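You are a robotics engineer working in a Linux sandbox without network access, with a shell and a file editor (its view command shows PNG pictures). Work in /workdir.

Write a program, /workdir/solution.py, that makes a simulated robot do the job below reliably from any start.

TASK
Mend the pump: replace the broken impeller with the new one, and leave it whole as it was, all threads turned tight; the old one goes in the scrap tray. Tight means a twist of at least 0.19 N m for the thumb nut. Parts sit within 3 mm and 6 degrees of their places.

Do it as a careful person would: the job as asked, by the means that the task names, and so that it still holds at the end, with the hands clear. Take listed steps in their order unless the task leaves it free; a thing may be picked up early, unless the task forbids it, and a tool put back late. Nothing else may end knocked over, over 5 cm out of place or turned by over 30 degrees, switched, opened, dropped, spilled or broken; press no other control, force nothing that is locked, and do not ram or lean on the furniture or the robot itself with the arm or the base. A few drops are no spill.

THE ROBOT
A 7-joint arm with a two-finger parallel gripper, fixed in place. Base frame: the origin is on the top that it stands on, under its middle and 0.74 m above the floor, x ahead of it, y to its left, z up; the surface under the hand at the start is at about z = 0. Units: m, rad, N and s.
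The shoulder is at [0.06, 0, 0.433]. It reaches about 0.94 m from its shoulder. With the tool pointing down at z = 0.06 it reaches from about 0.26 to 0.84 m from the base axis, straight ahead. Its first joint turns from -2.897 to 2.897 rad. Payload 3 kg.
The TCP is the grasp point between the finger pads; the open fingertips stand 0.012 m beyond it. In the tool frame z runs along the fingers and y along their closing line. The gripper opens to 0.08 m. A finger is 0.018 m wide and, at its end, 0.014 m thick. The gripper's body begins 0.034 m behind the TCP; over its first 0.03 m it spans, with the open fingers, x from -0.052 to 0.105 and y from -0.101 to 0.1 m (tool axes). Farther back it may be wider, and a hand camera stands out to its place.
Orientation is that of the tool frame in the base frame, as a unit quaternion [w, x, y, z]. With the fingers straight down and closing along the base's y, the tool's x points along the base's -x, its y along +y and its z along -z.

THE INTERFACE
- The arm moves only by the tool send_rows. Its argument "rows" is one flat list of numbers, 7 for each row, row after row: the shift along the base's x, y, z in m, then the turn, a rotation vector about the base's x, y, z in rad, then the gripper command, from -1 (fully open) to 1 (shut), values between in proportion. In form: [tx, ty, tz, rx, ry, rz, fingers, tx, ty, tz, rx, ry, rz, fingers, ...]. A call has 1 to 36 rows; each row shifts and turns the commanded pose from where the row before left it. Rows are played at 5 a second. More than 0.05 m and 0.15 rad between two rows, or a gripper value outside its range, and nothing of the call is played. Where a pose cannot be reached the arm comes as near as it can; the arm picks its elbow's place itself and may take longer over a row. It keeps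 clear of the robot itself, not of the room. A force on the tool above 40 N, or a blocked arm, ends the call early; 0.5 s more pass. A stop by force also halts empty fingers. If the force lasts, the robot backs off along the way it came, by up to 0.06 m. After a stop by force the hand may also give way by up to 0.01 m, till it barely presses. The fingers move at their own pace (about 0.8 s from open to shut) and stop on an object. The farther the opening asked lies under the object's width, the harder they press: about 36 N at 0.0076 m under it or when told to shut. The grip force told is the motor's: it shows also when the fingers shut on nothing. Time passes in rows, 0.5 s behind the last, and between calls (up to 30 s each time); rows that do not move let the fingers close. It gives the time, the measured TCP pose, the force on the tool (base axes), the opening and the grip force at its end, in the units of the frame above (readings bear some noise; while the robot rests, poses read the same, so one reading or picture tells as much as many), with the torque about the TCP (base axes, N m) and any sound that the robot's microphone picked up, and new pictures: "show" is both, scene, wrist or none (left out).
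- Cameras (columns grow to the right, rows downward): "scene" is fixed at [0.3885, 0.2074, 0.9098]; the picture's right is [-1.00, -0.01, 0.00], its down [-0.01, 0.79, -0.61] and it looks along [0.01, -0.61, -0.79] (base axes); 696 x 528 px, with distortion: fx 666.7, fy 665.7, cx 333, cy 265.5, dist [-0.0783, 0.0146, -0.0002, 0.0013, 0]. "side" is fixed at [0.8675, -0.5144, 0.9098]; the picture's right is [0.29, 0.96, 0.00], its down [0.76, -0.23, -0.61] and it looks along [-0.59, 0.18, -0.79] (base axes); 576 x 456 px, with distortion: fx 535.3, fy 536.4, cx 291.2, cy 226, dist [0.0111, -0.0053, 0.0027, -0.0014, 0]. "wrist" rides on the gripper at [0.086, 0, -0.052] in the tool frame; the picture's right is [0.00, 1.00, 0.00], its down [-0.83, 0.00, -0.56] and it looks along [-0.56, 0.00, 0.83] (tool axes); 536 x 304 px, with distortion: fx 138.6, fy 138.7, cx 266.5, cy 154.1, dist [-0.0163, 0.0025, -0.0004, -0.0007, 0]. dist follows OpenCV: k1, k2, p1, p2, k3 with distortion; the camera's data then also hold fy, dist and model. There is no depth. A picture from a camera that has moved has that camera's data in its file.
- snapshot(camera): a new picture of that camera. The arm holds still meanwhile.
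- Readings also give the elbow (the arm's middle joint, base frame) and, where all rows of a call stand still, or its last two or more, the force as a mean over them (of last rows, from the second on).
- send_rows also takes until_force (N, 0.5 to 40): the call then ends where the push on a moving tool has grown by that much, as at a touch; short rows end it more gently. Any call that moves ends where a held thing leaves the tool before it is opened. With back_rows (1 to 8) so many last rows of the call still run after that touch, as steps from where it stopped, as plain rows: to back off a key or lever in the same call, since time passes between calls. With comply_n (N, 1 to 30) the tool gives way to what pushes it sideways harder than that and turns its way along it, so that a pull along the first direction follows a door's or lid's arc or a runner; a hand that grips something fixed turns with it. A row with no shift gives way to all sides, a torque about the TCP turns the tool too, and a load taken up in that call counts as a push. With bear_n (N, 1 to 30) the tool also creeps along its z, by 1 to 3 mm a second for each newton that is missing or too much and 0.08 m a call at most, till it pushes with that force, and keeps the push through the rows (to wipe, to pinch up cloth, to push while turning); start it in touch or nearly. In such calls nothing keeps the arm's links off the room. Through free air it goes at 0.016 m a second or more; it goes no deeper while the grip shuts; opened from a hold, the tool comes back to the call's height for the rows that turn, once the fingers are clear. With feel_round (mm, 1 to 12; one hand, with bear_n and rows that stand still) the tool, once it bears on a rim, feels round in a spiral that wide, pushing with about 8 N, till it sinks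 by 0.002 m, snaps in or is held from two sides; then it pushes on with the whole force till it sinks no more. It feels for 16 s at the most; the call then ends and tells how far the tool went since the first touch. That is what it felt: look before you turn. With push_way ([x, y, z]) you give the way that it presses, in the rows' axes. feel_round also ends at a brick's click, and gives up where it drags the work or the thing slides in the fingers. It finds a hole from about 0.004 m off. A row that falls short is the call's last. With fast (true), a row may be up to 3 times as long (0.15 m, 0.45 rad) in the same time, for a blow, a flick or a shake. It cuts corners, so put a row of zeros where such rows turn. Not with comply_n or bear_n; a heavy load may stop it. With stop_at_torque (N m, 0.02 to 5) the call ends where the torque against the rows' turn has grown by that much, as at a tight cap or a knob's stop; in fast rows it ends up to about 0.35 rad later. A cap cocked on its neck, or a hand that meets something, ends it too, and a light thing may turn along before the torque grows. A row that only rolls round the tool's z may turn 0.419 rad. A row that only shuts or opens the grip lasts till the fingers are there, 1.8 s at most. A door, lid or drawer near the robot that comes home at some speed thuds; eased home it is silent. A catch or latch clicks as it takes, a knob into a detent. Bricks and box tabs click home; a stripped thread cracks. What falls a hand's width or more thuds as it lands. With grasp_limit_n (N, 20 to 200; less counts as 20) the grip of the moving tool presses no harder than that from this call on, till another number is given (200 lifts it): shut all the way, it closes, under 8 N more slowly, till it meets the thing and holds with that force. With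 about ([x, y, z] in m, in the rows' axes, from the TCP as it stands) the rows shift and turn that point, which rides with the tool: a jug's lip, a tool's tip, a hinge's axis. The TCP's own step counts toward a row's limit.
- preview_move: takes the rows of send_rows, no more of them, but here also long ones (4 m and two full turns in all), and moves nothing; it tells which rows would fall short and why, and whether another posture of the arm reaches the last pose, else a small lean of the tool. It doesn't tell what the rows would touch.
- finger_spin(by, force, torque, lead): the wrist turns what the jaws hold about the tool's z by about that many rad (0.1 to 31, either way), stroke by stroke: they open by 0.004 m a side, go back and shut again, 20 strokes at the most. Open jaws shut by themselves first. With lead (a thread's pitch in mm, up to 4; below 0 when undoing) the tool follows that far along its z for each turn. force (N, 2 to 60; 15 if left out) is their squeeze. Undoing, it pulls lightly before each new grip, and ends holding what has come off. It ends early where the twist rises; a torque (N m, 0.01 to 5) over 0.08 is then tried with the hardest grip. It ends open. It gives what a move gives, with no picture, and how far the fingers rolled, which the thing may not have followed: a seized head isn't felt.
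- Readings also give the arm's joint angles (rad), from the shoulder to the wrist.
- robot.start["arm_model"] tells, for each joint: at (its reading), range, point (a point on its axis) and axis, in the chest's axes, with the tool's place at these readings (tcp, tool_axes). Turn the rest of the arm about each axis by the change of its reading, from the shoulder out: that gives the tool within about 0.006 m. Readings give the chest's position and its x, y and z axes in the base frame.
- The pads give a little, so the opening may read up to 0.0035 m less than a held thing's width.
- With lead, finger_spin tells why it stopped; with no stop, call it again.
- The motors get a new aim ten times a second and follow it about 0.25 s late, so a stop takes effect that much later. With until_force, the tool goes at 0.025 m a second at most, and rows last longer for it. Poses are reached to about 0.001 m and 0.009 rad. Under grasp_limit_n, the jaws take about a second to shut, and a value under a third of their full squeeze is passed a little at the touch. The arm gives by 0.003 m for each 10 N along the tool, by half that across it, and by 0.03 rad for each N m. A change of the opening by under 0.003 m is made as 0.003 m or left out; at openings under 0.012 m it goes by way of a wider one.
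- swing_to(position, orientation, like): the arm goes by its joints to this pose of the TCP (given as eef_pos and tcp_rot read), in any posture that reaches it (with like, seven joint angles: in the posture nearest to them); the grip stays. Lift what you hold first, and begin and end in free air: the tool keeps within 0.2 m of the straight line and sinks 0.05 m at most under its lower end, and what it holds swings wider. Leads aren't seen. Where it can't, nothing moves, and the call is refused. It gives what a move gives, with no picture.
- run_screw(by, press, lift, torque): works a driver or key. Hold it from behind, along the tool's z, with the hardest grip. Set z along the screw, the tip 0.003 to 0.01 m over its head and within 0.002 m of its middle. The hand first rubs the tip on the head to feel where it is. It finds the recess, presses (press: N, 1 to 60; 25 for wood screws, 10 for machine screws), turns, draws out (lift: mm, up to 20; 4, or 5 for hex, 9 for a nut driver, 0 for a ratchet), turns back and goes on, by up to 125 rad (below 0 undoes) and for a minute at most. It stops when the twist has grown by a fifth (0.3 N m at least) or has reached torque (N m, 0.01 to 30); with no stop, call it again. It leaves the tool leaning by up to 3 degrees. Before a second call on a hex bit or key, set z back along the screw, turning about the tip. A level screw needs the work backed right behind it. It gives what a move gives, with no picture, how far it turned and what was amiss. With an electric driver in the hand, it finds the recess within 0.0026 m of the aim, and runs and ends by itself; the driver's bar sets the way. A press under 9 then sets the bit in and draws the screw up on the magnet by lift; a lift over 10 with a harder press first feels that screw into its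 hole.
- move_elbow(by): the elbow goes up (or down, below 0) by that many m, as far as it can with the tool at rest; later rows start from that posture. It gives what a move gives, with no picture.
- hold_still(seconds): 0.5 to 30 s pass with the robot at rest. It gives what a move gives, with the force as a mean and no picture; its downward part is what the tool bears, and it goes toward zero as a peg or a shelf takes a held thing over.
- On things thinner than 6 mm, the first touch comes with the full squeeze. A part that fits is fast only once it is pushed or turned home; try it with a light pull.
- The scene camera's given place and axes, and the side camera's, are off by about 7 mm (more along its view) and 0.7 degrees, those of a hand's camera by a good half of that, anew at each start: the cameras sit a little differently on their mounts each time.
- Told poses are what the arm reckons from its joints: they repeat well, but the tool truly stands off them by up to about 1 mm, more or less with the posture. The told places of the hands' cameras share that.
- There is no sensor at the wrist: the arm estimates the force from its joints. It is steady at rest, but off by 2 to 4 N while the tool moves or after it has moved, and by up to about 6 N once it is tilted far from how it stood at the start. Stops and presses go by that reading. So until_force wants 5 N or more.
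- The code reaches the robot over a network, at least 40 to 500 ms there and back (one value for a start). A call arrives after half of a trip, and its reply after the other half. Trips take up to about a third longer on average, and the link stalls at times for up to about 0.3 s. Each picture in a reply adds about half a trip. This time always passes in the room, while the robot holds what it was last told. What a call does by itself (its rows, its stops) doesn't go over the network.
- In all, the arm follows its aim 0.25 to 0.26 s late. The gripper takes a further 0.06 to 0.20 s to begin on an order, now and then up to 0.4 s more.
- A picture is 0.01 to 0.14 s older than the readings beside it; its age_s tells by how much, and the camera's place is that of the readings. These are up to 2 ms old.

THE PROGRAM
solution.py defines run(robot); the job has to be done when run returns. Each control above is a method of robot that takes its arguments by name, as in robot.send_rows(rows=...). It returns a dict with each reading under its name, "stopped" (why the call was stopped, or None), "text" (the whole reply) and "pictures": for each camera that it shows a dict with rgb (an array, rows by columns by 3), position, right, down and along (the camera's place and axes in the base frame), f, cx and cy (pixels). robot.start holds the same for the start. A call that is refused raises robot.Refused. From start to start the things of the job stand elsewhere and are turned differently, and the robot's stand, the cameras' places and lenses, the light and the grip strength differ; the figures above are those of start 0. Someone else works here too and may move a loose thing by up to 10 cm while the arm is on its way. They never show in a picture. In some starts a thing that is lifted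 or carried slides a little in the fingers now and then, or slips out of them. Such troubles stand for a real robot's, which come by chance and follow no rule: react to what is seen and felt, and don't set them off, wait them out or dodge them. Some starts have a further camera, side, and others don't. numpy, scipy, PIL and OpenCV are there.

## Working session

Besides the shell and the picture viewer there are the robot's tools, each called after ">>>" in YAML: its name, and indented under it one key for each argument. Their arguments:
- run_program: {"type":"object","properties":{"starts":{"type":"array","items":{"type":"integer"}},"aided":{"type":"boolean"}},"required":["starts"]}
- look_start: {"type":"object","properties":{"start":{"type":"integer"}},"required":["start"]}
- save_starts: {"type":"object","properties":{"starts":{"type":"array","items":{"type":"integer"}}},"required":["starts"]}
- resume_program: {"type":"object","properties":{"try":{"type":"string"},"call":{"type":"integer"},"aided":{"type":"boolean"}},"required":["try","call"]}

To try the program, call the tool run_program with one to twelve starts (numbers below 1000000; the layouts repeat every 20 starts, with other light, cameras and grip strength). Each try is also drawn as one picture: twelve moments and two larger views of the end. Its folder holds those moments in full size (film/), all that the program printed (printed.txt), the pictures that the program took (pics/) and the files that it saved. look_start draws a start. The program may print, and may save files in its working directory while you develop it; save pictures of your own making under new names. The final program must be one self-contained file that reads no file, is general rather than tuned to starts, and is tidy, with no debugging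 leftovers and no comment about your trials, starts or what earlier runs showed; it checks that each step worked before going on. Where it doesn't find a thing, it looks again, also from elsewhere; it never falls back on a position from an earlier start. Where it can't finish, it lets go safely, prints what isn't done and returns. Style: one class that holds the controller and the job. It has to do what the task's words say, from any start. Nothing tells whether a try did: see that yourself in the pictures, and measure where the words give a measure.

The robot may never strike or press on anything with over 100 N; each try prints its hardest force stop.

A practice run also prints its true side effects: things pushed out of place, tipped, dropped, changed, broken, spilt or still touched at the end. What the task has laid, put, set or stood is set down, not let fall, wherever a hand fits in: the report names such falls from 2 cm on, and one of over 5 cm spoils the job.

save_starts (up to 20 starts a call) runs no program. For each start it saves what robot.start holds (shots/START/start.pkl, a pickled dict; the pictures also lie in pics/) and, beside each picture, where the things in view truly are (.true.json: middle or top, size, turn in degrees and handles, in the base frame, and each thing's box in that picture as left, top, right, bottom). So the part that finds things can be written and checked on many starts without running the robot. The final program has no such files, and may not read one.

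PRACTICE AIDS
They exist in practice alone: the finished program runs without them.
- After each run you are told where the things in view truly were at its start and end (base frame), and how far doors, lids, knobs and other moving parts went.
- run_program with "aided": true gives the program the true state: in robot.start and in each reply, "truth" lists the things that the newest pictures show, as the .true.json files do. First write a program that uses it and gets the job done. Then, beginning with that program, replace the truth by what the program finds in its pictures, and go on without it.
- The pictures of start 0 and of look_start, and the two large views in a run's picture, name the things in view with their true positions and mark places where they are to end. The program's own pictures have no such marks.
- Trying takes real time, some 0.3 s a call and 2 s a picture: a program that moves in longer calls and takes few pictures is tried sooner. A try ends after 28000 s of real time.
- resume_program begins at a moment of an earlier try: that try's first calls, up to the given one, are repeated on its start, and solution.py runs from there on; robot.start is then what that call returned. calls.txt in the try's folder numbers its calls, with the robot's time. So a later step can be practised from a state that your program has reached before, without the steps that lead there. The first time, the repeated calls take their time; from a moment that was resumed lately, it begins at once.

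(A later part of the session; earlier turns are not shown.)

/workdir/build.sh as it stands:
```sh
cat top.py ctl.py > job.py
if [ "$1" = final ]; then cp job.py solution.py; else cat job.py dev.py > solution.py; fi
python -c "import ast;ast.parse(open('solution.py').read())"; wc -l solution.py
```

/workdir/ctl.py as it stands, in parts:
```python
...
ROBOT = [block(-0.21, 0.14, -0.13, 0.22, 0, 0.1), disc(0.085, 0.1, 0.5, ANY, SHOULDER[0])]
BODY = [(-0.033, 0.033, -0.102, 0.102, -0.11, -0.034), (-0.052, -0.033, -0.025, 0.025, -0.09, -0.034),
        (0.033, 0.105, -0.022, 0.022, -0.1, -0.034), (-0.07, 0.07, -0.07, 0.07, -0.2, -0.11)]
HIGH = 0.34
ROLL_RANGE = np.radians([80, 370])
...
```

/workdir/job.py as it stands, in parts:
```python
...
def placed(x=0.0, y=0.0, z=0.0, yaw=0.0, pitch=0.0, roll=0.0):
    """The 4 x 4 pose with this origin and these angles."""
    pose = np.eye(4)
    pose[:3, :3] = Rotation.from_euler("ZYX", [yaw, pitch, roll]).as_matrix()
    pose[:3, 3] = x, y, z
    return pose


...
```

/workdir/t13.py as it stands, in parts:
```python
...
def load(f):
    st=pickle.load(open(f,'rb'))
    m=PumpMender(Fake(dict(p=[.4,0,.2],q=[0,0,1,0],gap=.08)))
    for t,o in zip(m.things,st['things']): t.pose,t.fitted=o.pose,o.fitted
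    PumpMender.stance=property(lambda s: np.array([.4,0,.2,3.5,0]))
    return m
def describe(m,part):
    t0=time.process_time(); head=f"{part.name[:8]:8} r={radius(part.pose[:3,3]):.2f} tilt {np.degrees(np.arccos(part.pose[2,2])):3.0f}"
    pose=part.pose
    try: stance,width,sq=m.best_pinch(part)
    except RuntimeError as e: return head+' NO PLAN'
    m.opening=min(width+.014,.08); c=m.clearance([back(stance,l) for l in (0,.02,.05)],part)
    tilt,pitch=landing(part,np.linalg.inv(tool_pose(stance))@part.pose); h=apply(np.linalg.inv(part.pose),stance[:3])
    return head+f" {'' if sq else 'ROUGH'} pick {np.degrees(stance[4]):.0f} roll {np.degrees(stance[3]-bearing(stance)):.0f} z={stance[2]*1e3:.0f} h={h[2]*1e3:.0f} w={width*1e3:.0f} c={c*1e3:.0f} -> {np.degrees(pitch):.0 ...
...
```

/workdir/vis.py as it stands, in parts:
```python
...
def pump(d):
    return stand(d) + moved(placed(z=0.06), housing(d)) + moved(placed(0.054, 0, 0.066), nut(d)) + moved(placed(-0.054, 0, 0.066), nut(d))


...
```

```bash
cd /workdir; sed -n 420,830p ctl.py
```

```text
            shift, place = np.linalg.norm(spots[0][1] - place), spots[0][1]
            if shift > 0.03:
                continue
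            score, pose = tumbled(views[-3:], part.solids, part.material, part.period, place, others)
            if score > 0.3:
                self.note(part, pose)
                return True
        self.rise(0.2)
        return False

    def note(self, part, pose):
        """Takes a measured pose as the part's, and sees whether that is on its seat or upright on the bench."""
        seat = self.pump.pose @ part.seat
        off = np.linalg.inv(seat) @ pose
        part.fitted = bool(np.hypot(*off[:2, 3]) < 0.004 and -0.004 < off[2, 3] < part.rest - part.seat[2, 3] + 0.004
                           and off[2, 2] > 0.985 and (part is not self.housing or abs(heading(off)) < 0.15))
        if part.fitted:
            pose = placed(*seat[:2, 3], np.clip(pose[2, 3], seat[2, 3], part.rest), heading(seat if part is self.housing else pose))
        elif pose[2, 2] > 0.985 and pose[2, 3] < 0.004:
            pose = placed(*pose[:2, 3], 0, heading(pose))
        part.pose = pose

    def hunt(self, part):
        """Finds a part that has fallen or been moved: near where it was lost, or wherever the cameras agree on its colour."""
        self.rise(0.2)
        others, views, tried = self.around(part), [], []
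        sky = np.array([*part.lost_at[:2], 1])
        below = sky - (0, 0, min(cast(sky, sky[None] * (1, 1, 0), others)[0][0], 1) - 0.02)
        for _ in self.lookouts():
            views += [against(self.look(camera), others) for camera in self.mounts]
            spots = [(score * (1 + np.exp(-np.linalg.norm((place - part.lost_at)[:2]) / 0.08)), place)
                     for score, place in clumps(views[-12:], part.solids, part.material, part.lost_at, 0.4)]
            for _, place in sorted([*spots, (0.2, below)], key=lambda entry: -entry[0]):
                if all(np.linalg.norm((place - other)[:2]) > 0.02 for other in tried) and radius(place) < 0.85:
                    if self.examine(part, place, views):
                        return
                    tried.append(place)
                    break
        raise LookupError(f"the {part.name} is nowhere to be seen")

    def over_pump(self, height, roll):
        return np.array([*self.pump.pose[:2, 3], height, bearing(self.pump.pose[:3, 3]) + roll, 0])

    def survey(self, pump):
        """Finds the pump, measures it and the cameras' mounts from all round, and finds the leaflet that stands behind it."""
        self.rise(HIGH)
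        self.approach(pump, lambda: self.over_pump(HIGH, PI))
        fixed = {camera: self.look(camera) for camera in self.mounts if camera != "wrist"}
        views = [self.look()]
        for height, roll in ((0.15, PI), (0.15, PI / 2), (0.15, 1.5 * PI), (0.15, 2 * PI), (0.24, 1.5 * PI)):
            self.move(self.over_pump(height, roll))
            views.append(self.look())
        rough = pump.pose

        def pose_of(p):
            return rough @ placed(p[0], p[1], 0, p[2])

        def mount_of(p):
            return placed(*p[3:])

        spread = (0.01, 0.01, 0.05, 0.005, 0.005, 0.005, 0.007, 0.007, 0.007)
        p, share = fit(views, PUMP, pose_of, spread, (12, 10, 8, 6, 4, 3, 2, 2, 1.5, 1.5), mount_of=mount_of)
        if share < 0.45:
            self.lose(pump, "could not be measured")
        pump.pose = pose_of(p)
        self.mounts["wrist"] = self.mounts["wrist"] @ mount_of(p)
        views = [{**view, "camera": view["camera"] @ mount_of(p)} for view in views[::5]]
        for part in (*self.nuts, self.housing, self.old):
            part.pose, part.fitted = pump.pose @ part.seat, True
        for camera, view in fixed.items():
            for _, seen in self.spot(pump, view, [pump.pose[:2, 3]]):
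                shift = placed(*(pump.pose - seen)[:3, 3] @ view["camera"][:3, :3])
                self.mounts[camera], view["camera"] = self.mounts[camera] @ shift, view["camera"] @ shift
        ring = pump.pose[:2, 3] + 0.32 * np.array([(np.cos(a), np.sin(a)) for a in np.arange(12) * PI / 6])
        score, pose = settle([*views, *fixed.values()], LEAFLET, 2 * PI, ring, keep=3)[0]
        self.leaflet.pose = pose if score >= self.leaflet.enough else None

    def feel_in_hand(self):
        """Measures how the held part sits in the fingers now."""
        view, tool, part, fits = self.look(), self.tool, self.held, []
        slides = np.diag((0.005, 0, 0.005, 0.17, 0.2))[[0, 2, 3, 4]]

        def held_as(p):
            return placed(*p[:3], 0, p[3]) @ self.in_hand @ placed(yaw=p[4] * bool(part.period))

        for slide in (np.zeros(5), *slides, *-slides):
            p, share = fit([view], part.solids, lambda p: tool @ held_as(slide + p), (0.003, 0.0005, 0.001, 0.03, 0.03), (6, 4, 3, 2, 1.5, 1.5))
            fits.append((share - 0.04 * slide.any(), slide + p))
        share, p = max(fits, key=lambda entry: entry[0])
        if share > 0.35:
            self.in_hand = held_as(p * (1, 0, 1, abs(p[3]) > 0.025, 1))

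    def free_places(self, part):
        """Bare places on the bench near the pump, as well away from its edge and from all else as can be had, best first."""
        cell = 0.01
        ticks = np.arange(-0.5, 0.5, cell)
        grid = np.dstack(np.meshgrid(ticks, ticks, [0.0])) + self.pump.pose[:3, 3]
        away = np.linalg.norm(grid - self.pump.pose[:3, 3], axis=2)
        bare, open_to_try = np.zeros(away.shape, bool), (away > 0.16) & (away < 0.4) & (radius(grid) > 0.32) & (radius(grid) < 0.74)
        if self.leaflet.pose is not None:
            open_to_try &= distance(grid, moved(self.leaflet.pose, self.leaflet.bulk)) > 0.11
        for _ in self.lookouts():
            for view in map(self.look, self.mounts):
                bare |= cv2.blur(sample(view["likeness"][TOP], project(view, grid)), (2, 2)) > 0.3
            free = (bare & (distance(grid, self.around()) > 0.005)).astype(np.uint8)
            room = cell * cv2.distanceTransform(free, cv2.DIST_L2, 5) - extent(part.solids) / 2
            while (usable := open_to_try & (room > 0.025)).any():
                place = grid[usable][np.argmax((np.minimum(room, 0.055) - 0.3 * (away + np.maximum(radius(grid), 0.58)))[usable])]
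                yield place
                open_to_try &= np.linalg.norm(grid - place, axis=2) > 0.04

    # Handling

    def grips(self, part):
        """The usual stances for gripping an upright part: the housing along its ears, the others any way round."""
        square = np.linalg.inv(placed(z=part.grip, yaw=PI / 2, roll=PI))
        stances = self.stances(part.pose, square, PI if part is self.housing else 0)
        seat = self.pump.pose @ part.seat
        return [s for s in stances if self.stances(seat, np.linalg.inv(tool_pose(s)) @ part.pose, part.period)]

    def close_on(self, part, width, exact=True):
        self.grip(SHUT)
        if not (width - 0.005 if exact else 0.009) < self.reading["finger_gap"] < width + 0.004:
            self.grip(width + 0.016)
            self.lose(part, "is not between the fingers")
        self.held, self.width = part, self.reading["finger_gap"]
        self.in_hand = np.linalg.inv(self.tool) @ part.pose
        self.in_hand[1, 3] -= apply(self.in_hand, corners(part.solids)[:, 2].mean() * np.eye(3)[2])[1]

    def lift(self, length):
        """Draws the held part gently up and away from where it was."""
        part = self.held
        if self.move(back(self.stance, length / 2) + up(length / 2), step=0.005, until_force=15):
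            self.let_go()
            self.lose(part, "is stuck")
        part.pose, part.fitted = None, False

    def let_go(self):
        part, self.held = self.held, None
        part.pose = self.tool @ self.in_hand
        self.grip(self.width + 0.016)
        self.move(back(self.stance, 0.045), step=0.015)

    def set_down(self, stance):
        self.move(stance + up(0.012))
        self.lower(stance - up(0.008))
        self.held.fallen = False
        self.let_go()

    def put_down(self):
        """Sets the held part on a free place, as upright as the grip and the arm allow."""
        part = self.held
        self.feel_in_hand()
        tilt, best = landing(part, self.in_hand)
        for pitch in (best, 0.0):
            lowest = apply(placed(roll=PI) @ placed(pitch=pitch) @ self.in_hand, corners(part.solids))[:, 2].min()
            for place in self.free_places(part):
                stances = [np.array([*place[:2], -lowest, yaw, pitch]) for yaw in bearing(place) + np.linspace(*ROLL_RANGE, 20)]
                for stance in self.ranked(list(filter(reachable, stances))):
                    if abs(pitch) < 0.3 or self.clearance([stance, back(stance, 0.045)]) > 0.008:
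                        self.travel(stance + up(0.02))
                        self.set_down(stance)
                        if tilt > 0.15 or not self.recheck(part):
                            part.lost_at, part.pose = part.pose[:3, 3], None
                        return
        raise RuntimeError(f"there is no free place for the {part.name}")

    def best_pinch(self, part):
        """(stance, width, square) of the pinch with room for the hand that lets a part be set down most upright."""
        options, best = [], (np.inf, None)
        for stance, width, square in pinches(part):
            tilt, pitch = landing(part, np.linalg.inv(tool_pose(stance)) @ part.pose) if square else (PI, 0)
            off_middle = np.linalg.norm(stance[:3] - apply(part.pose, corners(part.solids).mean(0)))
            cost = tilt + 0.2 * (abs(stance[4]) + abs(pitch)) + 5 * off_middle + 0.08 * self.chance.random()
            options.append((cost, stance, width, square))
        for cost, stance, width, square in sorted(options, key=lambda option: option[0]):
            if cost > best[0]:
                break
            self.opening = min(width + 0.014, 0.08)
            room = self.clearance([back(stance, length) for length in (0, 0.02, 0.05)], part)
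            cost += 0.025 * max(0.008 / room - 1, 0) ** 2 if room > 0.001 else np.inf
            if cost < best[0] and reachable(stance):
                best = cost, (stance, width, square)
        return best[1] or self.lose(part, "leaves no room for the fingers")

    def set_right(self, part):
        """Takes a part that lies tipped, raised or hemmed in, and sets it down on a free place."""
        stance, width, square = self.best_pinch(part)
        self.opening = min(width + 0.014, 0.08)
        self.travel(back(stance, 0.05))
        if self.lower(stance) > 0.003:
            self.move(back(stance, 0.05), step=0.015)
            self.lose(part, "cannot be reached")
        self.close_on(part, width, square)
        self.lift(0.03)
        self.rise(0.1)
        self.put_down()

    def make_ready(self, part):
        """Sees to it that a part is on its seat, or upright on the bench with room for the usual grip."""
        for _ in range(5):
            if part.pose is None:
                self.hunt(part)
            self.opening = min(part.width + 0.024, 0.08)
            stands = np.allclose(part.pose[2], (0, 0, 1, 0)) and 0.25 < radius(part.pose[:3, 3]) < 0.76
            if part.fitted or stands and self.ranked(self.grips(part), part):
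                return
            self.set_right(part)
        raise RuntimeError(f"the {part.name} does not stay upright")

    def pick_up(self, part):
        """Takes a part from the bench, with a last look before the fingers close, since it may be moved meanwhile."""
        self.travel(self.roomiest(self.grips(part), part) + up(0.045))
        if not self.recheck(part):
            self.lose(part, "is not where it was")
        stance = self.roomiest(self.grips(part), part)
        self.travel(stance + up(0.045))
        self.move(stance + up(0.03))
        if self.lower(stance) > 0.003 or not self.recheck(part) or np.linalg.norm(part.pose[:2, 3] - stance[:2]) > 0.004:
            self.lose(part, "is not between the fingers")
        self.close_on(part, part.width)
        self.lift(0.02)

    def reach_fitted(self, part):
        self.opening = part.width + 0.015
        stance = self.roomiest(self.grips(part), part, self.pump, self.housing)
        self.travel(stance + up(0.045))
        self.move(stance + up(0.03))
        if self.lower(stance) > 0.003:
            raise RuntimeError(f"something is in the way of the {part.name}")

    def grip_nut(self, nut, angle, turns):
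        """Grips a nut that stands so many turns above its seat, with the wrist free to roll by this angle."""
        place = (self.pump.pose @ nut.seat)[:3, 3] + (0, 0, LEAD * turns)
        low, high = bearing(place) + ROLL_RANGE
        if not low <= self.stance[3] + angle <= high:
            self.roll((low if angle > 0 else high) - self.stance[3])
        nut.pose = placed(*place)
        self.move(np.array([*place, self.stance[3], 0]) + up(nut.grip))
        unloaded = self.reading["wrist_torque"][2]
        self.close_on(nut, nut.width)
        return unloaded

    def ease(self, nut):
        """Opens the fingers round a nut, and tells how much tightening twist that took off the wrist."""
        loaded, self.held = self.reading["wrist_torque"][2], None
        self.grip(nut.width + 0.01)
        return loaded - self.reading["wrist_torque"][2]

    def unscrew(self, nut):
        for turns in np.arange(turns_up(nut), 14, STROKE / (2 * PI)):
            self.grip_nut(nut, STROKE, min(turns + 0.5, 6.5))
            self.roll(STROKE)
            before = self.stance
            if turns > 5:
                if not self.move(before + up(0.006), step=0.002, until_force=8):
                    return
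                self.move(before)
            self.ease(nut)
        raise RuntimeError("the thumb nut does not come off")

    def screw_down(self, nut):
        """Runs a nut down in long strokes, then on in short steps until it has twice borne well over the twist asked for."""
        turns, tight = turns_up(nut), 0
        while turns > 0.7:
            turns -= STROKE / (2 * PI)
            self.grip_nut(nut, -STROKE, turns)
            self.roll(-STROKE)
            self.ease(nut)
        for _ in range(14):
            steps = [-0.09] * 7 if tight else [-1.6] + [-0.09] * 6
            unloaded = self.grip_nut(nut, sum(steps), 0)
            for step in steps:
                self.roll(step)
                if self.reading["wrist_torque"][2] - unloaded > TIGHT + 0.1:
                    break
            tight = tight + 1 if self.ease(nut) > TIGHT else 0
            if tight == 2:
                return
        raise RuntimeError("the thumb nut does not get tight")

    def take(self, part):
        """Gets a part into the hand, from the pump or from the bench."""
        self.make_ready(part)
        if not part.fitted:
            return self.pick_up(part)
        self.reach_fitted(part)
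        if part.solids is NUT:
            self.unscrew(part)
        else:
            self.close_on(part, part.width)
        self.lift(part.mouth + 0.012 - (self.tool @ self.in_hand)[2, 3])

    def slide_on(self, part):
        """Lowers the held part onto its stud or shaft, feeling round for it if it does not go on at once."""
        seat = self.pump.pose @ placed(z=part.rest - part.seat[2, 3]) @ part.seat
        above = up(part.mouth + 0.01 - part.rest)
        self.travel(self.roomiest(self.stances(seat, self.in_hand, part.period), self.pump, self.housing) + above)
        for _ in range(3):
            self.feel_in_hand()
            stances = [stance for stance in self.stances(seat, self.in_hand, part.period) if abs(stance[3] - self.stance[3]) < 0.8]
            if not stances:
                break
            stance = min(stances, key=lambda stance: abs(stance[3] - self.stance[3]))
            self.move(stance + above)
            if self.lower(stance - up(0.004)) > 0.007:
                self.send([np.zeros(6)] * 3, bear_n=8, feel_round=4)
                self.lower(self.stance + up(stance[2] - 0.004 - self.stance[2]))
            if self.stance[2] < stance[2] + 0.003:
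                part.pose, part.fitted, part.fallen = seat, True, False
                return
            self.rise(stance[2] + above[2])
        raise RuntimeError(f"the {part.name} does not go on")

    # The job

    def take_off(self, part):
        self.make_ready(part)
        while part.fitted:
            self.take(part)
            self.put_down()
            self.make_ready(part)

    def scrap(self, part):
        """Sets a part down in the tray, unless it has been set down there already."""
        def in_tray():
            pose = placed(*0.008 * outward(self.tray.pose[:3, 3]) + (0, 0, 0.004)) @ self.tray.pose
            return self.roomiest(self.stances(pose, self.in_hand, 0), self.tray)

        if part.pose is None:
            self.hunt(part)
        if not part.fallen and self.tray.pose is not None and distance(part.pose[:3, 3] * (1, 1, 0) + (0, 0, 0.01), moved(self.tray.pose, TRAY)) < -0.005:
            return
        self.take(part)
        self.approach(self.tray, lambda: in_tray() + up(0.08))
        self.feel_in_hand()
        self.approach(self.tray, lambda: in_tray() + up(0.04))
        self.set_down(in_tray())
        self.confirm(part)

    def refit(self, part):
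        self.make_ready(part)
        if not part.fitted:
            self.take(part)
            self.slide_on(part)
            self.let_go()
            self.confirm(part)

    def tighten(self, nut):
        self.refit(nut)
        seen_down = turns_up(nut) < 2
        self.reach_fitted(nut)
        self.screw_down(nut)
        self.move(self.stance + up(0.045), step=0.015)
        if not seen_down:
            self.confirm(nut)

    def leave(self, pump):
        self.back_off()
        self.rise(0.3)

    def back_off(self):
        """After a mishap: gets the hand empty and up, and the arm out of a posture in which it has fallen short."""
        if self.held and self.held.fitted:
            self.let_go()
        if self.fell_short:
            with suppress(RuntimeError):
                self.rise(HIGH)
            self.swing_up()
            self.fell_short = False
        if self.held:
            self.rise(min(self.stance[2] + 0.02, 0.16))
            self.put_down()
        self.grip(self.opening)
        self.rise(0.16)

    def persist(self, step, subject):
        """Does a step, backing off and trying anew after each mishap. Tells whether it is done."""
        patience = PATIENCE
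        while patience > 0:
            try:
                if patience < PATIENCE:
                    self.back_off()
                step(subject)
                return True
            except (RuntimeError, LookupError, self.robot.Refused) as mishap:
                print(f"Mishap: {mishap}.")
                patience -= PATIENCE / 2 if isinstance(mishap, LookupError) else 1
        return False

    def mend(self):
        steps = [(self.survey, self.pump), (self.search, self.tray), (self.search, self.new),
                 *((self.take_off, part) for part in (*self.nuts, self.housing)), (self.scrap, self.old),
                 (self.refit, self.new), (self.refit, self.housing), *((self.tighten, nut) for nut in self.nuts)]
        while steps and self.persist(*steps[0]):
            steps.pop(0)
        self.persist(self.leave, self.pump)
        undone = ", ".join(f"{step.__name__.replace('_', ' ')} the {subject.name}" for step, subject in steps)
        print(f"Not done: {undone}." if undone else "The pump is mended.")


def run(robot):
    PumpMender(robot).mend()
```

```bash
cd /workdir; cat dev.py; cat s5.py; cat t13.py; cat t14.py; cat t16.py
```

```text
# ---- development harness ----
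import pickle as _pk, traceback as _tb, os as _os, time as _time
RESUME = None
_log = open('log.txt', 'w'); _os.makedirs('snaps', exist_ok=True)
def _w(*a): print(*a, file=_log, flush=True)
_SKIP=('time_s','eef_pos','tcp_rot','wrist_','finger_','joint ang','elbow','chest','joints allow','mean force')
class _Proxy:
    def __init__(s, r): s.r=r; s.start=r.start; s.Refused=r.Refused; s.n=0; s.m=None; s.truth=None; s.last=r.start
    def __getattr__(s, name):
        f=getattr(s.r,name)
        def call(**kw):
            r=f(**kw); s.n+=1
            if name=='snapshot':
                cam=kw['camera']; m=s.m; s.truth=r.get('truth')
                p=dict(r['pictures'][cam]); p['rgb']=cv2.imencode('.png',p['rgb'])[1]
                _pk.dump(dict(cam=cam,pic=p,p=s.last['eef_pos'],q=s.last['tcp_rot'],gap=s.last['finger_gap'],truth=s.truth,mount=m.mounts[cam],held=m.held and m.held.name,in_hand=m.in_hand,
                              poses=[t.pose for t in m.things]),open(f'snaps/{s.n}.pkl','wb'))
                _w(f'#{s.n} snap {cam}')
                if s.truth and m.held:
                    for t in s.truth:
                        if t['name'].split()[-1]==m.held.name.split()[-1] and np.linalg.norm(np.subtract(t['centre'],s.last['eef_pos']))<.04:
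                            _w('      true in hand',(apply(np.linalg.inv(m.tool),t['centre'])*1e3).round(0),'tilt',t['tilt'])
            elif 'eef_pos' in r:
                s.last=r; old=s.m.reading; s.m.reading=r; st=s.m.stance; s.m.reading=old
                o={k:v for k,v in kw.items() if k!='rows'}
                _w(f"#{s.n} {name[:4]}{len(kw.get('rows',[]))//7} {o or ''} t={r['time_s']} p={r['eef_pos']} y={np.degrees(st[3]):.0f} pi={np.degrees(st[4]):.0f} q={np.round(r['joint angles'],1)[2:]} F={r['wrist_force']} Tz={r['wrist_torque'][2]} gap={r['finger_gap']}",
                   '|'.join(l for l in r['text'].split('\n') if not l.startswith(_SKIP))[:260])
            return r
        return call
def _fmt(P): return None if P is None else f"({P[0,3]:.4f},{P[1,3]:.4f},{P[2,3]:.4f},{np.degrees(heading(P)):.1f})"
_settle=settle
def settle(views,solids,*a,**k):
    r=_settle(views,solids,*a,**k); _w('      settle',len(solids),[f'{e[0]:.2f}{_fmt(e[1])}' for e in r[:3]]); return r
_fit=fit
def fit(views,solids,pose_of,spread,*a,**k):
    r=_fit(views,solids,pose_of,spread,*a,**k)
    if len(spread) in (5,9): _w('      fit',(r[0]*1e3).round(1),round(r[1],2))
    return r
def _tl(P): return f"{_fmt(P)} tilt {np.degrees(np.arccos(min(P[2,2],1))):.0f}"
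_clumps=clumps
def clumps(*a):
    r=_clumps(*a); _w('      clumps',[(round(float(s),2),p.round(3).tolist()) for s,p in r[:3]]); return r
_tumbled=tumbled
def tumbled(*a):
    r=_tumbled(*a); _w('      tumbled',round(r[0],2),_tl(r[1])); return r
_refine=refine
def refine(views,solids,period,pose,others):
    r=_refine(views,solids,period,pose,others)
    if len(views)==1: _w('      refine',round(r[0],2),((r[1]-pose)[:3,3]*1e3).round(1),_tl(r[1]))
    return r
import functools as _ft
def _trace(name):
    f=getattr(PumpMender,name)
    @_ft.wraps(f)
    def g(self,*a,**k):
        tag=name+' '+' '.join(x.name for x in a if hasattr(x,'name'))
        _w('>',tag)
        if name in ('take_off','scrap','refit','tighten','back_off','set_right'):
            _pk.dump({k:v for k,v in self.__dict__.items() if k!='robot'},open(f'snaps/state{self.robot.n}.pkl','wb'))
        try: r=f(self,*a,**k)
        except (RuntimeError,LookupError) as e: _w('!',tag,e); raise
        if name in ('ease','reaches'): _w('      =',round(float(r),3))
        if name=='feel_in_hand': _w('      in_hand',(self.in_hand[:3,3]*1e3).round(1),self.in_hand[:3,2].round(2))
        if name=='hunt' and self.robot.truth: _w('      truth',[(t['name'],t['centre'],t['tilt']) for t in self.robot.truth if t['name'].split()[-1]==a[0].name.split()[-1]])
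        return r
    setattr(PumpMender,name,g)
for _n in 'survey take_off scrap refit tighten back_off search pick_up unscrew screw_down slide_on put_down ease set_right hunt examine confirm reaches feel_in_hand nudge'.split():
    if hasattr(PumpMender,_n): _trace(_n)
class _Quit(Exception): pass
def run(robot):
    p=_Proxy(robot); m=PumpMender(p); p.m=m
    try:
        if RESUME:
            A=lambda a: None if a is None else np.array(a)
            for t,P,f,l,fa in zip(m.things,RESUME['poses'],RESUME['fitted'],RESUME['lost'],RESUME['fallen']): t.pose,t.fitted,t.lost_at,t.fallen=A(P),f,A(l),fa
            m.width=RESUME['width']
            m.mounts={k:A(v) for k,v in RESUME['mounts'].items()}; m.opening=RESUME['opening']; m.in_hand=A(RESUME['in_hand'])
            m.held=None if RESUME['held'] is None else m.things[RESUME['held']]; p.n=RESUME['call']
            script(m)
        else: m.mend()
    except _Quit: pass
    except Exception:
        _w(_tb.format_exc()); print(_tb.format_exc()[-700:])
    _w('END',[(t.name,_fmt(t.pose)) for t in m.things],'cpu',_time.process_time())
# stress: release carried parts mid-move (dev only)
_rng=None; _left=[5]
_send=PumpMender.send
def _drop_send(self,steps,**o):
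    global _rng
    if _rng is None and self.held: _rng=np.random.default_rng(int(abs(self.mounts['wrist'][0,3])*1e9)%100000+SEED)
    if self.held and not self.held.fitted and _left[0] and len(steps)>=6 and not o and abs(self.stance[4])<.2 and _rng.random()<.42:
        _left[0]-=1; k=int(_rng.integers(3,len(steps))); w=_rng.uniform(0,6.3); a=_rng.uniform(0,.14)
        rows=self.rows(steps[:k]); tip=np.array([0,0,.004,a*np.cos(w),a*np.sin(w),0])
        rows+=self.rows([tip]*2); self.opening=min(self.width+.012,.08)
        rows+=self.rows([tip+(steps[k][0],steps[k][1],0,0,0,0)]*2+[(0,0,.02,0,0,0)]*2); self.opening=0
        _w('INJECT',self.held.name)
        self.reading=self.robot.send_rows(rows=rows[:36*7])
        self.reading=self.robot.send_rows(rows=self.rows([(0,0,.02,0,0,0)]))
        return _send(self,[np.zeros(6)])
    return _send(self,steps,**o)
PumpMender.send=_drop_send
# offline best_pinch on the set_right states of a run
from off import *
import glob, time, re
from multiprocessing import Pool
cv2.setNumThreads(1)
def load(f):
    st=pickle.load(open(f,'rb'))
    m=PumpMender(Fake(dict(p=[.4,0,.2],q=[0,0,1,0],gap=.08)))
    for t,o in zip(m.things,st['things']): t.pose,t.fitted=o.pose,o.fitted
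    PumpMender.stance=property(lambda s: np.array([.4,0,.2,3.5,0]))
    return m
def describe(m,part):
    t0=time.process_time(); head=f"{part.name[:8]:8} r={radius(part.pose[:3,3]):.2f} tilt {np.degrees(np.arccos(part.pose[2,2])):3.0f}"
    pose=part.pose
    try: stance,width,sq=m.best_pinch(part)
    except RuntimeError as e: return head+' NO PLAN'
    m.opening=min(width+.014,.08); c=m.clearance([back(stance,l) for l in (0,.02,.05)],part)
    tilt,pitch=landing(part,np.linalg.inv(tool_pose(stance))@part.pose); h=apply(np.linalg.inv(part.pose),stance[:3])
    return head+f" {'' if sq else 'ROUGH'} pick {np.degrees(stance[4]):.0f} roll {np.degrees(stance[3]-bearing(stance)):.0f} z={stance[2]*1e3:.0f} h={h[2]*1e3:.0f} w={width*1e3:.0f} c={c*1e3:.0f} -> {np.degrees(pitch):.0f} tilt {np.degrees(tilt):.0f}  t {time.process_time()-t0:.0f}"
def cases(run):
    out=[]
    for f in sorted(glob.glob(f'runs/{run}*/log.txt')):
        n=0; k=0
        for l in open(f):
            mm=re.match(r'#(\d+)',l)
            if mm: n=int(mm[1])
            if l.startswith('> set_right'): out.append((f[:-7],n,l[12:].strip()))
            if 'no room for the fingers' in l: break
    return out
def one(c):
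    import os
    n=c[1]
    while not os.path.exists(f'{c[0]}snaps/state{n}.pkl'): n+=1
    m=load(f'{c[0]}snaps/state{n}.pkl')
    parts=[t for t in m.things if t.name==c[2] and t.pose is not None and not t.fitted]
    if not parts: return None
    part=min(parts,key=lambda t:t.pose[2,2])
    return f'{c[0][5:-1]}/{n} '+describe(m,part)
if __name__=='__main__':
    with Pool(2) as p:
        for r in p.imap(one,sum((cases(a) for a in sys.argv[1:]),[])):
            if r: print(r,flush=True)
from t13 import *
m=load('runs/022_start47/snaps/state371.pkl') if 0 else None
import os
n=371
while not os.path.exists(f'runs/022_start47/snaps/state{n}.pkl'): n+=1
m=load(f'runs/022_start47/snaps/state{n}.pkl'); part=m.housing
print(part.pose.round(3)); np.save('v/h127.npy',part.pose)
O=[]
for st,w,sq in pinches(part):
    tilt,pitch=landing(part,np.linalg.inv(tool_pose(st))@part.pose)
    O.append((tilt,st,w,sq,pitch))
O.sort(key=lambda o:o[0])
k=0
for tilt,st,w,sq,pitch in O:
    m.opening=min(w+.014,.08)
    if not sq or m.clearance([back(st,l) for l in (0,.02,.05)],part)<0: continue
    k+=1
    if k>22: break
    m.opening=min(w+.014,.08); h=apply(np.linalg.inv(part.pose),st[:3])
    print(f'tilt {np.degrees(tilt):.0f} pick {np.degrees(st[4]):.0f} put {np.degrees(pitch):.0f} roll {np.degrees(st[3]-bearing(st)):.0f} h {h[2]*1e3:.0f} z {st[2]*1e3:.0f} w {w*1e3:.0f} sq {sq} room {m.clearance([back(st,l) for l in (0,.02,.05)],part)*1e3:.0f} reach {reachable(st)}')
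from off import *
O=pickle.load(open('runs/024_start0/hand.pkl','rb')); ims=[]
for T,p in O:
    v=make_view(p); im=cv2.resize(p['rgb'],None,fx=2,fy=2,interpolation=cv2.INTER_CUBIC)
    for b in BODY:
        r=apply(T,block(*b)[0].reshape(-1,3)); px=(project(v,r)*2).astype(int)
        for i in range(4):
            for a,c in ((i,(i+1)%4),(4+i,4+(i+1)%4),(i,i+4)): cv2.line(im,tuple(px[a].tolist()),tuple(px[c].tolist()),(255,0,255),1)
    c=(project(v,apply(T,(0.02,0,-.06))[None])[0]*2).astype(int); cv2.circle(im,tuple((project(v,T[:3,3][None])[0]*2).astype(int).tolist()),3,(0,255,255),-1)
    im=cv2.copyMakeBorder(im,400,400,400,400,0); ims.append(im[c[1]+100:c[1]+700,c[0]+50:c[0]+750])
mont(ims[:4],2,'v/a.png')
```

```bash
cd /workdir; cp ctl.py ctl_v4.py; python - <<'E'
s=open('ctl.py').read()
old=s[s.index('BODY = ['):s.index('HIGH = 0.34')]
new='''BODY = [(-0.023, 0.023, -0.102, 0.102, -0.06, -0.034), (-0.032, 0.032, -0.102, 0.102, -0.11, -0.06),
        (-0.052, -0.023, -0.019, 0.019, -0.09, -0.043), (0.066, 0.105, -0.018, 0.018, -0.09, -0.047),
        (0.032, 0.066, -0.018, 0.018, -0.105, -0.07), (-0.07, 0.07, -0.07, 0.07, -0.2, -0.11)]
'''
open('ctl.py','w').write(s.replace(old,new))
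E
sh build.sh; python t14.py; cat t11.py; cat off.py
```

```text
1294 solution.py
[[ 0.624 -0.78   0.042  0.654]
 [-0.45  -0.403 -0.797 -0.037]
 [ 0.639  0.479 -0.602  0.049]
 [ 0.     0.     0.     1.   ]]
tilt 62 pick 5 put 70 roll 277 h -2 z 54 w 58 sq True room 28 reach True
tilt 67 pick 10 put 70 roll 277 h 2 z 48 w 58 sq True room 21 reach True
tilt 67 pick 10 put 70 roll 277 h -2 z 54 w 58 sq True room 27 reach True
tilt 67 pick 10 put 70 roll 277 h 3 z 51 w 58 sq True room 24 reach True
tilt 72 pick 15 put 70 roll 277 h -3 z 53 w 58 sq True room 27 reach True
tilt 72 pick 15 put 70 roll 277 h 2 z 48 w 60 sq True room 21 reach True
tilt 72 pick 15 put 70 roll 277 h 2 z 50 w 58 sq True room 23 reach True
tilt 77 pick 20 put 70 roll 277 h 2 z 48 w 61 sq True room 20 reach True
tilt 77 pick 20 put 70 roll 276 h -3 z 53 w 58 sq True room 26 reach True
tilt 77 pick 20 put 70 roll 277 h 2 z 50 w 58 sq True room 23 reach True
tilt 82 pick 25 put 70 roll 276 h -3 z 53 w 58 sq True room 25 reach True
tilt 82 pick 25 put 70 roll 277 h 2 z 50 w 58 sq True room 22 reach True
tilt 87 pick 30 put 70 roll 277 h 1 z 50 w 60 sq True room 22 reach True
tilt 87 pick 30 put 70 roll 276 h -4 z 53 w 58 sq True room 25 reach True
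tilt 87 pick -5 put -45 roll 97 h -2 z 54 w 58 sq True room 28 reach True
tilt 92 pick -10 put -45 roll 97 h 2 z 48 w 58 sq True room 21 reach True
tilt 92 pick -10 put -45 roll 97 h -2 z 54 w 58 sq True room 27 reach True
tilt 92 pick -10 put -45 roll 97 h 3 z 51 w 58 sq True room 24 reach True
tilt 92 pick 35 put 70 roll 276 h -4 z 53 w 58 sq True room 25 reach False
tilt 92 pick 35 put 70 roll 278 h 21 z 37 w 61 sq True room 14 reach False
tilt 97 pick -15 put -45 roll 97 h 2 z 48 w 60 sq True room 21 reach True
tilt 97 pick -15 put -45 roll 97 h -3 z 53 w 58 sq True room 27 reach True
from t10 import *
def plan(i):
    d=D[i]; S,m,part=setup(d); t0=time.process_time()
    m.note(part,np.load(f"v/pose_{d['run']}_{d['call']}.npy")); PumpMender.stance=property(lambda s: np.array([.4,0,.2,3.5,0]))
    m.robot.preview_move=lambda **k: dict(text='')
    m.opening=min(part.width+.024,.08)
    head=f"{i} {d['run'][4:]}/{d['call']} {d['msg'][:36]:36}"
    if part.fitted: return head+' fitted'
    if np.allclose(part.pose[2],(0,0,1,0)) and m.ranked(m.grips(part),part): return None
    try: stance,width,sq=m.best_pinch(part)
    except RuntimeError as e: return head+' NO PLAN'
    m.opening=min(width+.014,.08); c=m.clearance([back(stance,l) for l in (0,.02,.05)],part)
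    tilt,pitch=landing(part,np.linalg.inv(tool_pose(stance))@part.pose); h=apply(np.linalg.inv(part.pose),stance[:3])
    return head+f" {'' if sq else 'ROUGH'} pick {np.degrees(stance[4]):.0f} roll {np.degrees(stance[3]-bearing(stance)):.0f} z={stance[2]*1e3:.0f} h={h[2]*1e3:.0f} w={width*1e3:.0f} c={c*1e3:.0f} -> {np.degrees(pitch):.0f} tilt {np.degrees(tilt):.0f}  t {time.process_time()-t0:.0f}"
if __name__=='__main__':
    idx=[int(a) for a in sys.argv[1:]] or range(len(D))
    with Pool(2) as p:
        for r in p.imap(plan,idx):
            if r: print(r,flush=True)
# offline helpers on the dev logs
import pickle, sys, importlib, numpy as np, cv2
import job
from job import *
from mont import mont, crop
def snap(run,n):
    s=pickle.load(open(f'runs/{run}/snaps/{n}.pkl','rb')); s['pic']['rgb']=cv2.imdecode(s['pic']['rgb'],1); return s
def tcp(s):
    T=placed(*s['p']); T[:3,:3]=Rotation.from_quat(np.roll(s['q'],-1)).as_matrix(); return T
def view(s):
    v=make_view(s['pic'],moved(tcp(s),gripper(s['gap'])),s['mount']); v['raw']=s['pic']['rgb']; return v
class Fake:
    Refused=Exception
    def __init__(s,sn): s.start=dict(pictures={'scene':0,'wrist':0,'side':0},eef_pos=sn['p'],tcp_rot=sn['q'],finger_gap=sn['gap'])
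def mender(sn):
    m=PumpMender(Fake(sn))
    for t,p in zip(m.things,sn['poses']): t.pose=p
    return m
def draw(v,solids,k=4,box=None,col=(255,0,255)):
    eye=v['camera'][:3,3]
    pts,_=outline(eye,solids,0.0006); pts=pts[cast(eye,pts,solids,1e-4)[0]>1]
    px=project(v,pts); c=px.mean(0); r=box or int(np.ptp(px,axis=0).max()*0.9)+6
    M=np.array([[1/k,0,c[0]-r],[0,1/k,c[1]-r]])
    im=cv2.warpAffine(v['raw'],M,(2*r*k,2*r*k),flags=cv2.INTER_CUBIC|cv2.WARP_INVERSE_MAP)
    a=im.copy()
    for x,y in (px-c+r)*k: cv2.circle(a,(int(round(x)),int(round(y))),0,col,-1)
    return np.hstack([im,a])
```

```bash
cd /workdir; cat t15.py; python t15.py | head -70
```

```text
from t13 import *
m=load('runs/022_start47/snaps/state371.pkl'); part=m.housing
points, body = apply(part.pose, skin(part.solids)), [block(*box) for box in BODY]
axis=part.pose[:3,2]; y0=np.arctan2(axis[1],axis[0])
for yaw,sg in ((y0+PI,1),(y0,-1)):
  for pitch in sg*np.radians([10,20,30,40,50,60]):
    for h in (.02,.03,.042,.05):
      st=np.array([*apply(part.pose,(0,0,h)),yaw,pitch]); tool=tool_pose(st); local=apply(np.linalg.inv(tool),points); x,y,z=local.T
      on,sw=y[(abs(x)<.005)&(abs(z-.002)<.0065)],y[(abs(x)<.012)&(z<.015)]
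      d=distance(local[z<-.03],body); w=2*abs(sw).max(); m.opening=min(w+.014,.08)
      print(f'pitch {np.degrees(pitch):.0f} h {h} z {st[2]*1e3:.0f} pads {np.ptp(on)*1e3:.0f} swept {w*1e3:.0f} palm {d.min(initial=1)*1e3:.0f} at {(local[z<-.03][d.argmin()]*1e3).round() if len(d) else None} room {m.clearance([st],part)*1e3:.0f}')
pitch 10 h 0.02 z 37 pads 59 swept 89 palm -13 at [ -3.  44. -47.] room 8
pitch 10 h 0.03 z 31 pads 59 swept 89 palm -13 at [  9.  39. -47.] room 2
pitch 10 h 0.042 z 24 pads 30 swept 88 palm -9 at [ 14.  44. -51.] room -1
pitch 10 h 0.05 z 19 pads 30 swept 56 palm -12 at [ 19.  33. -72.] room -1
pitch 20 h 0.02 z 37 pads 59 swept 89 palm -13 at [  7.  44. -47.] room 0
pitch 20 h 0.03 z 31 pads 59 swept 89 palm -12 at [ 11.  34. -47.] room -1
pitch 20 h 0.042 z 24 pads 30 swept 59 palm -5 at [ 24.  33. -65.] room 0
pitch 20 h 0.05 z 19 pads 30 swept 56 palm -6 at [ 26.  33. -66.] room -2
pitch 30 h 0.02 z 37 pads 59 swept 89 palm -13 at [  8.  29. -47.] room -1
pitch 30 h 0.03 z 31 pads 59 swept 75 palm -5 at [ 18.  23. -53.] room 0
pitch 30 h 0.042 z 24 pads 30 swept 59 palm 0 at [ 32.  33. -60.] room -1
pitch 30 h 0.05 z 19 pads 30 swept 34 palm 2 at [ 23.   0. -32.] room -2
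pitch 40 h 0.02 z 37 pads 59 swept 75 palm -7 at [ 16.  44. -42.] room -2
pitch 40 h 0.03 z 31 pads 59 swept 71 palm 3 at [ 26.  39. -32.] room -1
pitch 40 h 0.042 z 24 pads 30 swept 59 palm 7 at [ 39.  33. -53.] room -1
pitch 40 h 0.05 z 19 pads 30 swept 30 palm 13 at [ 53.  29. -52.] room -0
pitch 50 h 0.02 z 37 pads 59 swept 75 palm -1 at [ 22.  44. -35.] room -2
pitch 50 h 0.03 z 31 pads 59 swept 67 palm 9 at [ 32.  39. -32.] room -1
pitch 50 h 0.042 z 24 pads 30 swept 59 palm 13 at [ 53.  29. -44.] room -1
pitch 50 h 0.05 z 19 pads 30 swept 30 palm 7 at [ 60.  25. -41.] room -1
pitch 60 h 0.02 z 37 pads 59 swept 79 palm 1 at [ -2.   0. -33.] room 0
pitch 60 h 0.03 z 31 pads 59 swept 67 palm 16 at [ 39.  44. -30.] room -1
pitch 60 h 0.042 z 24 pads 30 swept 59 palm 11 at [ 55.  29. -36.] room -1
pitch 60 h 0.05 z 19 pads 30 swept 56 palm 14 at [ 62.  29. -33.] room -14
pitch -10 h 0.02 z 37 pads 59 swept 89 palm -13 at [  3. -44. -47.] room 8
pitch -10 h 0.03 z 31 pads 59 swept 89 palm -13 at [ -9. -39. -47.] room 2
pitch -10 h 0.042 z 24 pads 30 swept 88 palm -9 at [-14. -44. -51.] room -1
pitch -10 h 0.05 z 19 pads 30 swept 56 palm -12 at [-19. -33. -72.] room -1
pitch -20 h 0.02 z 37 pads 59 swept 89 palm -13 at [ -7. -44. -47.] room 0
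pitch -20 h 0.03 z 31 pads 59 swept 89 palm -12 at [-11. -34. -47.] room -1
pitch -20 h 0.042 z 24 pads 30 swept 59 palm -5 at [-24. -33. -65.] room 0
pitch -20 h 0.05 z 19 pads 30 swept 56 palm -6 at [-26. -33. -66.] room -2
pitch -30 h 0.02 z 37 pads 59 swept 89 palm -13 at [ -8. -29. -47.] room -1
pitch -30 h 0.03 z 31 pads 59 swept 75 palm -5 at [-18. -23. -53.] room 0
pitch -30 h 0.042 z 24 pads 30 swept 59 palm -0 at [-37. -19. -45.] room -1
pitch -30 h 0.05 z 19 pads 30 swept 34 palm -0 at [-45. -19. -46.] room -2
pitch -40 h 0.02 z 37 pads 59 swept 75 palm -7 at [-16. -44. -42.] room -2
pitch -40 h 0.03 z 31 pads 59 swept 71 palm 1 at [-26. -20. -42.] room -2
pitch -40 h 0.042 z 24 pads 30 swept 59 palm 2 at [-38. -20. -41.] room -24
pitch -40 h 0.05 z 19 pads 30 swept 30 palm 2 at [-46. -20. -41.] room -38
pitch -50 h 0.02 z 37 pads 59 swept 75 palm -1 at [-22. -44. -35.] room -40
pitch -50 h 0.03 z 31 pads 59 swept 67 palm 2 at [-34. -21. -41.] room -58
pitch -50 h 0.042 z 24 pads 30 swept 59 palm 4 at [-47. -23. -41.] room -80
pitch -50 h 0.05 z 19 pads 30 swept 30 palm 4 at [-54. -23. -39.] room -95
pitch -60 h 0.02 z 37 pads 59 swept 79 palm 1 at [  2.  -0. -33.] room -92
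pitch -60 h 0.03 z 31 pads 59 swept 67 palm 6 at [-42. -23. -37.] room -110
pitch -60 h 0.042 z 24 pads 30 swept 59 palm 8 at [-54. -25. -35.] room -132
pitch -60 h 0.05 z 19 pads 30 swept 56 palm 10 at [-62. -29. -33.] room -146
```

```bash
cd /workdir; cat > t17.py <<'E'
from t13 import *
H=np.load('v/h127.npy')
def one(a):
    m=load('runs/022_start47/snaps/state371.pkl'); part=m.housing
    for t in m.things:
        if t is not part and t is not m.pump: t.pose=None
    m.pump.pose=placed(.1,-.55)
    r,yaw=a
    P=H.copy(); P[:2,3]=0
    part.pose=placed(r+.06,0,0,np.radians(yaw))@P
    ax=part.pose[:3,2]
    return f'axis az {np.degrees(np.arctan2(ax[1],ax[0])):4.0f} '+describe(m,part)
if __name__=='__main__':
    with Pool(2) as p:
        for r in p.imap(one,[(r,y) for r in (.38,.55,.7) for y in range(0,360,45)]): print(r,flush=True)
E
nproc; time python t17.py
```

```text
2
axis az  -87 housing  r=0.38 tilt 127  pick 35 roll 97 z=27 h=37 w=61 c=35 -> -45 tilt 47  t 7
axis az  -42 housing  r=0.38 tilt 127  pick 65 roll 141 z=35 h=30 w=58 c=18 -> -45 tilt 17  t 6
axis az    3 housing  r=0.38 tilt 127  pick 65 roll 183 z=35 h=30 w=58 c=18 -> -45 tilt 17  t 6
axis az   48 housing  r=0.38 tilt 127  pick 65 roll 225 z=32 h=35 w=58 c=9 -> -45 tilt 17  t 6
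axis az   93 housing  r=0.38 tilt 127  pick 35 roll 267 z=18 h=52 w=29 c=8 -> -45 tilt 47  t 7
axis az  138 housing  r=0.38 tilt 127  pick 5 roll 138 z=54 h=-2 w=58 c=117 -> 70 tilt 62  t 7
axis az -177 housing  r=0.38 tilt 127  pick 5 roll 183 z=54 h=-2 w=58 c=119 -> 70 tilt 62  t 7
axis az -132 housing  r=0.38 tilt 127  pick 5 roll 228 z=54 h=-2 w=58 c=116 -> 70 tilt 62  t 7
axis az  -87 housing  r=0.55 tilt 127  pick 30 roll 98 z=23 h=51 w=29 c=23 -> -45 tilt 52  t 8
axis az  -42 housing  r=0.55 tilt 127  pick -40 roll 320 z=34 h=32 w=58 c=8 -> 70 tilt 17  t 7
axis az    3 housing  r=0.55 tilt 127  pick -40 roll 363 z=34 h=32 w=58 c=8 -> 70 tilt 17  t 7
axis az   48 housing  r=0.55 tilt 127  pick 50 roll 226 z=33 h=33 w=58 c=56 -> -45 tilt 32  t 6
axis az   93 housing  r=0.55 tilt 127  pick 30 roll 268 z=23 h=51 w=29 c=23 -> -45 tilt 52  t 7
axis az  138 housing  r=0.55 tilt 127  pick 30 roll 315 z=23 h=51 w=29 c=23 -> -45 tilt 52  t 7
axis az -177 housing  r=0.55 tilt 127  pick 5 roll 183 z=54 h=-2 w=58 c=123 -> 70 tilt 62  t 7
axis az -132 housing  r=0.55 tilt 127  pick 5 roll 228 z=54 h=-2 w=58 c=123 -> 70 tilt 62  t 6
axis az  -87 housing  r=0.70 tilt 127  pick 30 roll 97 z=23 h=51 w=29 c=23 -> -45 tilt 52  t 7
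axis az  -42 housing  r=0.70 tilt 127  pick 5 roll 318 z=54 h=-2 w=58 c=123 -> 70 tilt 62  t 7
axis az    3 housing  r=0.70 tilt 127  pick 5 roll 363 z=54 h=-2 w=58 c=123 -> 70 tilt 62  t 7
axis az   48 housing  r=0.70 tilt 127  pick -5 roll 228 z=54 h=-2 w=58 c=123 -> -45 tilt 87  t 6
axis az   93 housing  r=0.70 tilt 127  pick 30 roll 269 z=23 h=51 w=29 c=23 -> -45 tilt 52  t 7
axis az  138 housing  r=0.70 tilt 127  pick 30 roll 315 z=23 h=51 w=29 c=23 -> -45 tilt 52  t 6
axis az -177 housing  r=0.70 tilt 127  pick 30 roll 363 z=23 h=51 w=29 c=23 -> -45 tilt 52  t 7
axis az -132 housing  r=0.70 tilt 127  pick 5 roll 228 z=54 h=-2 w=58 c=123 -> 70 tilt 62  t 6
real	1m22.036s
user	2m37.508s
sys	0m2.550s
```

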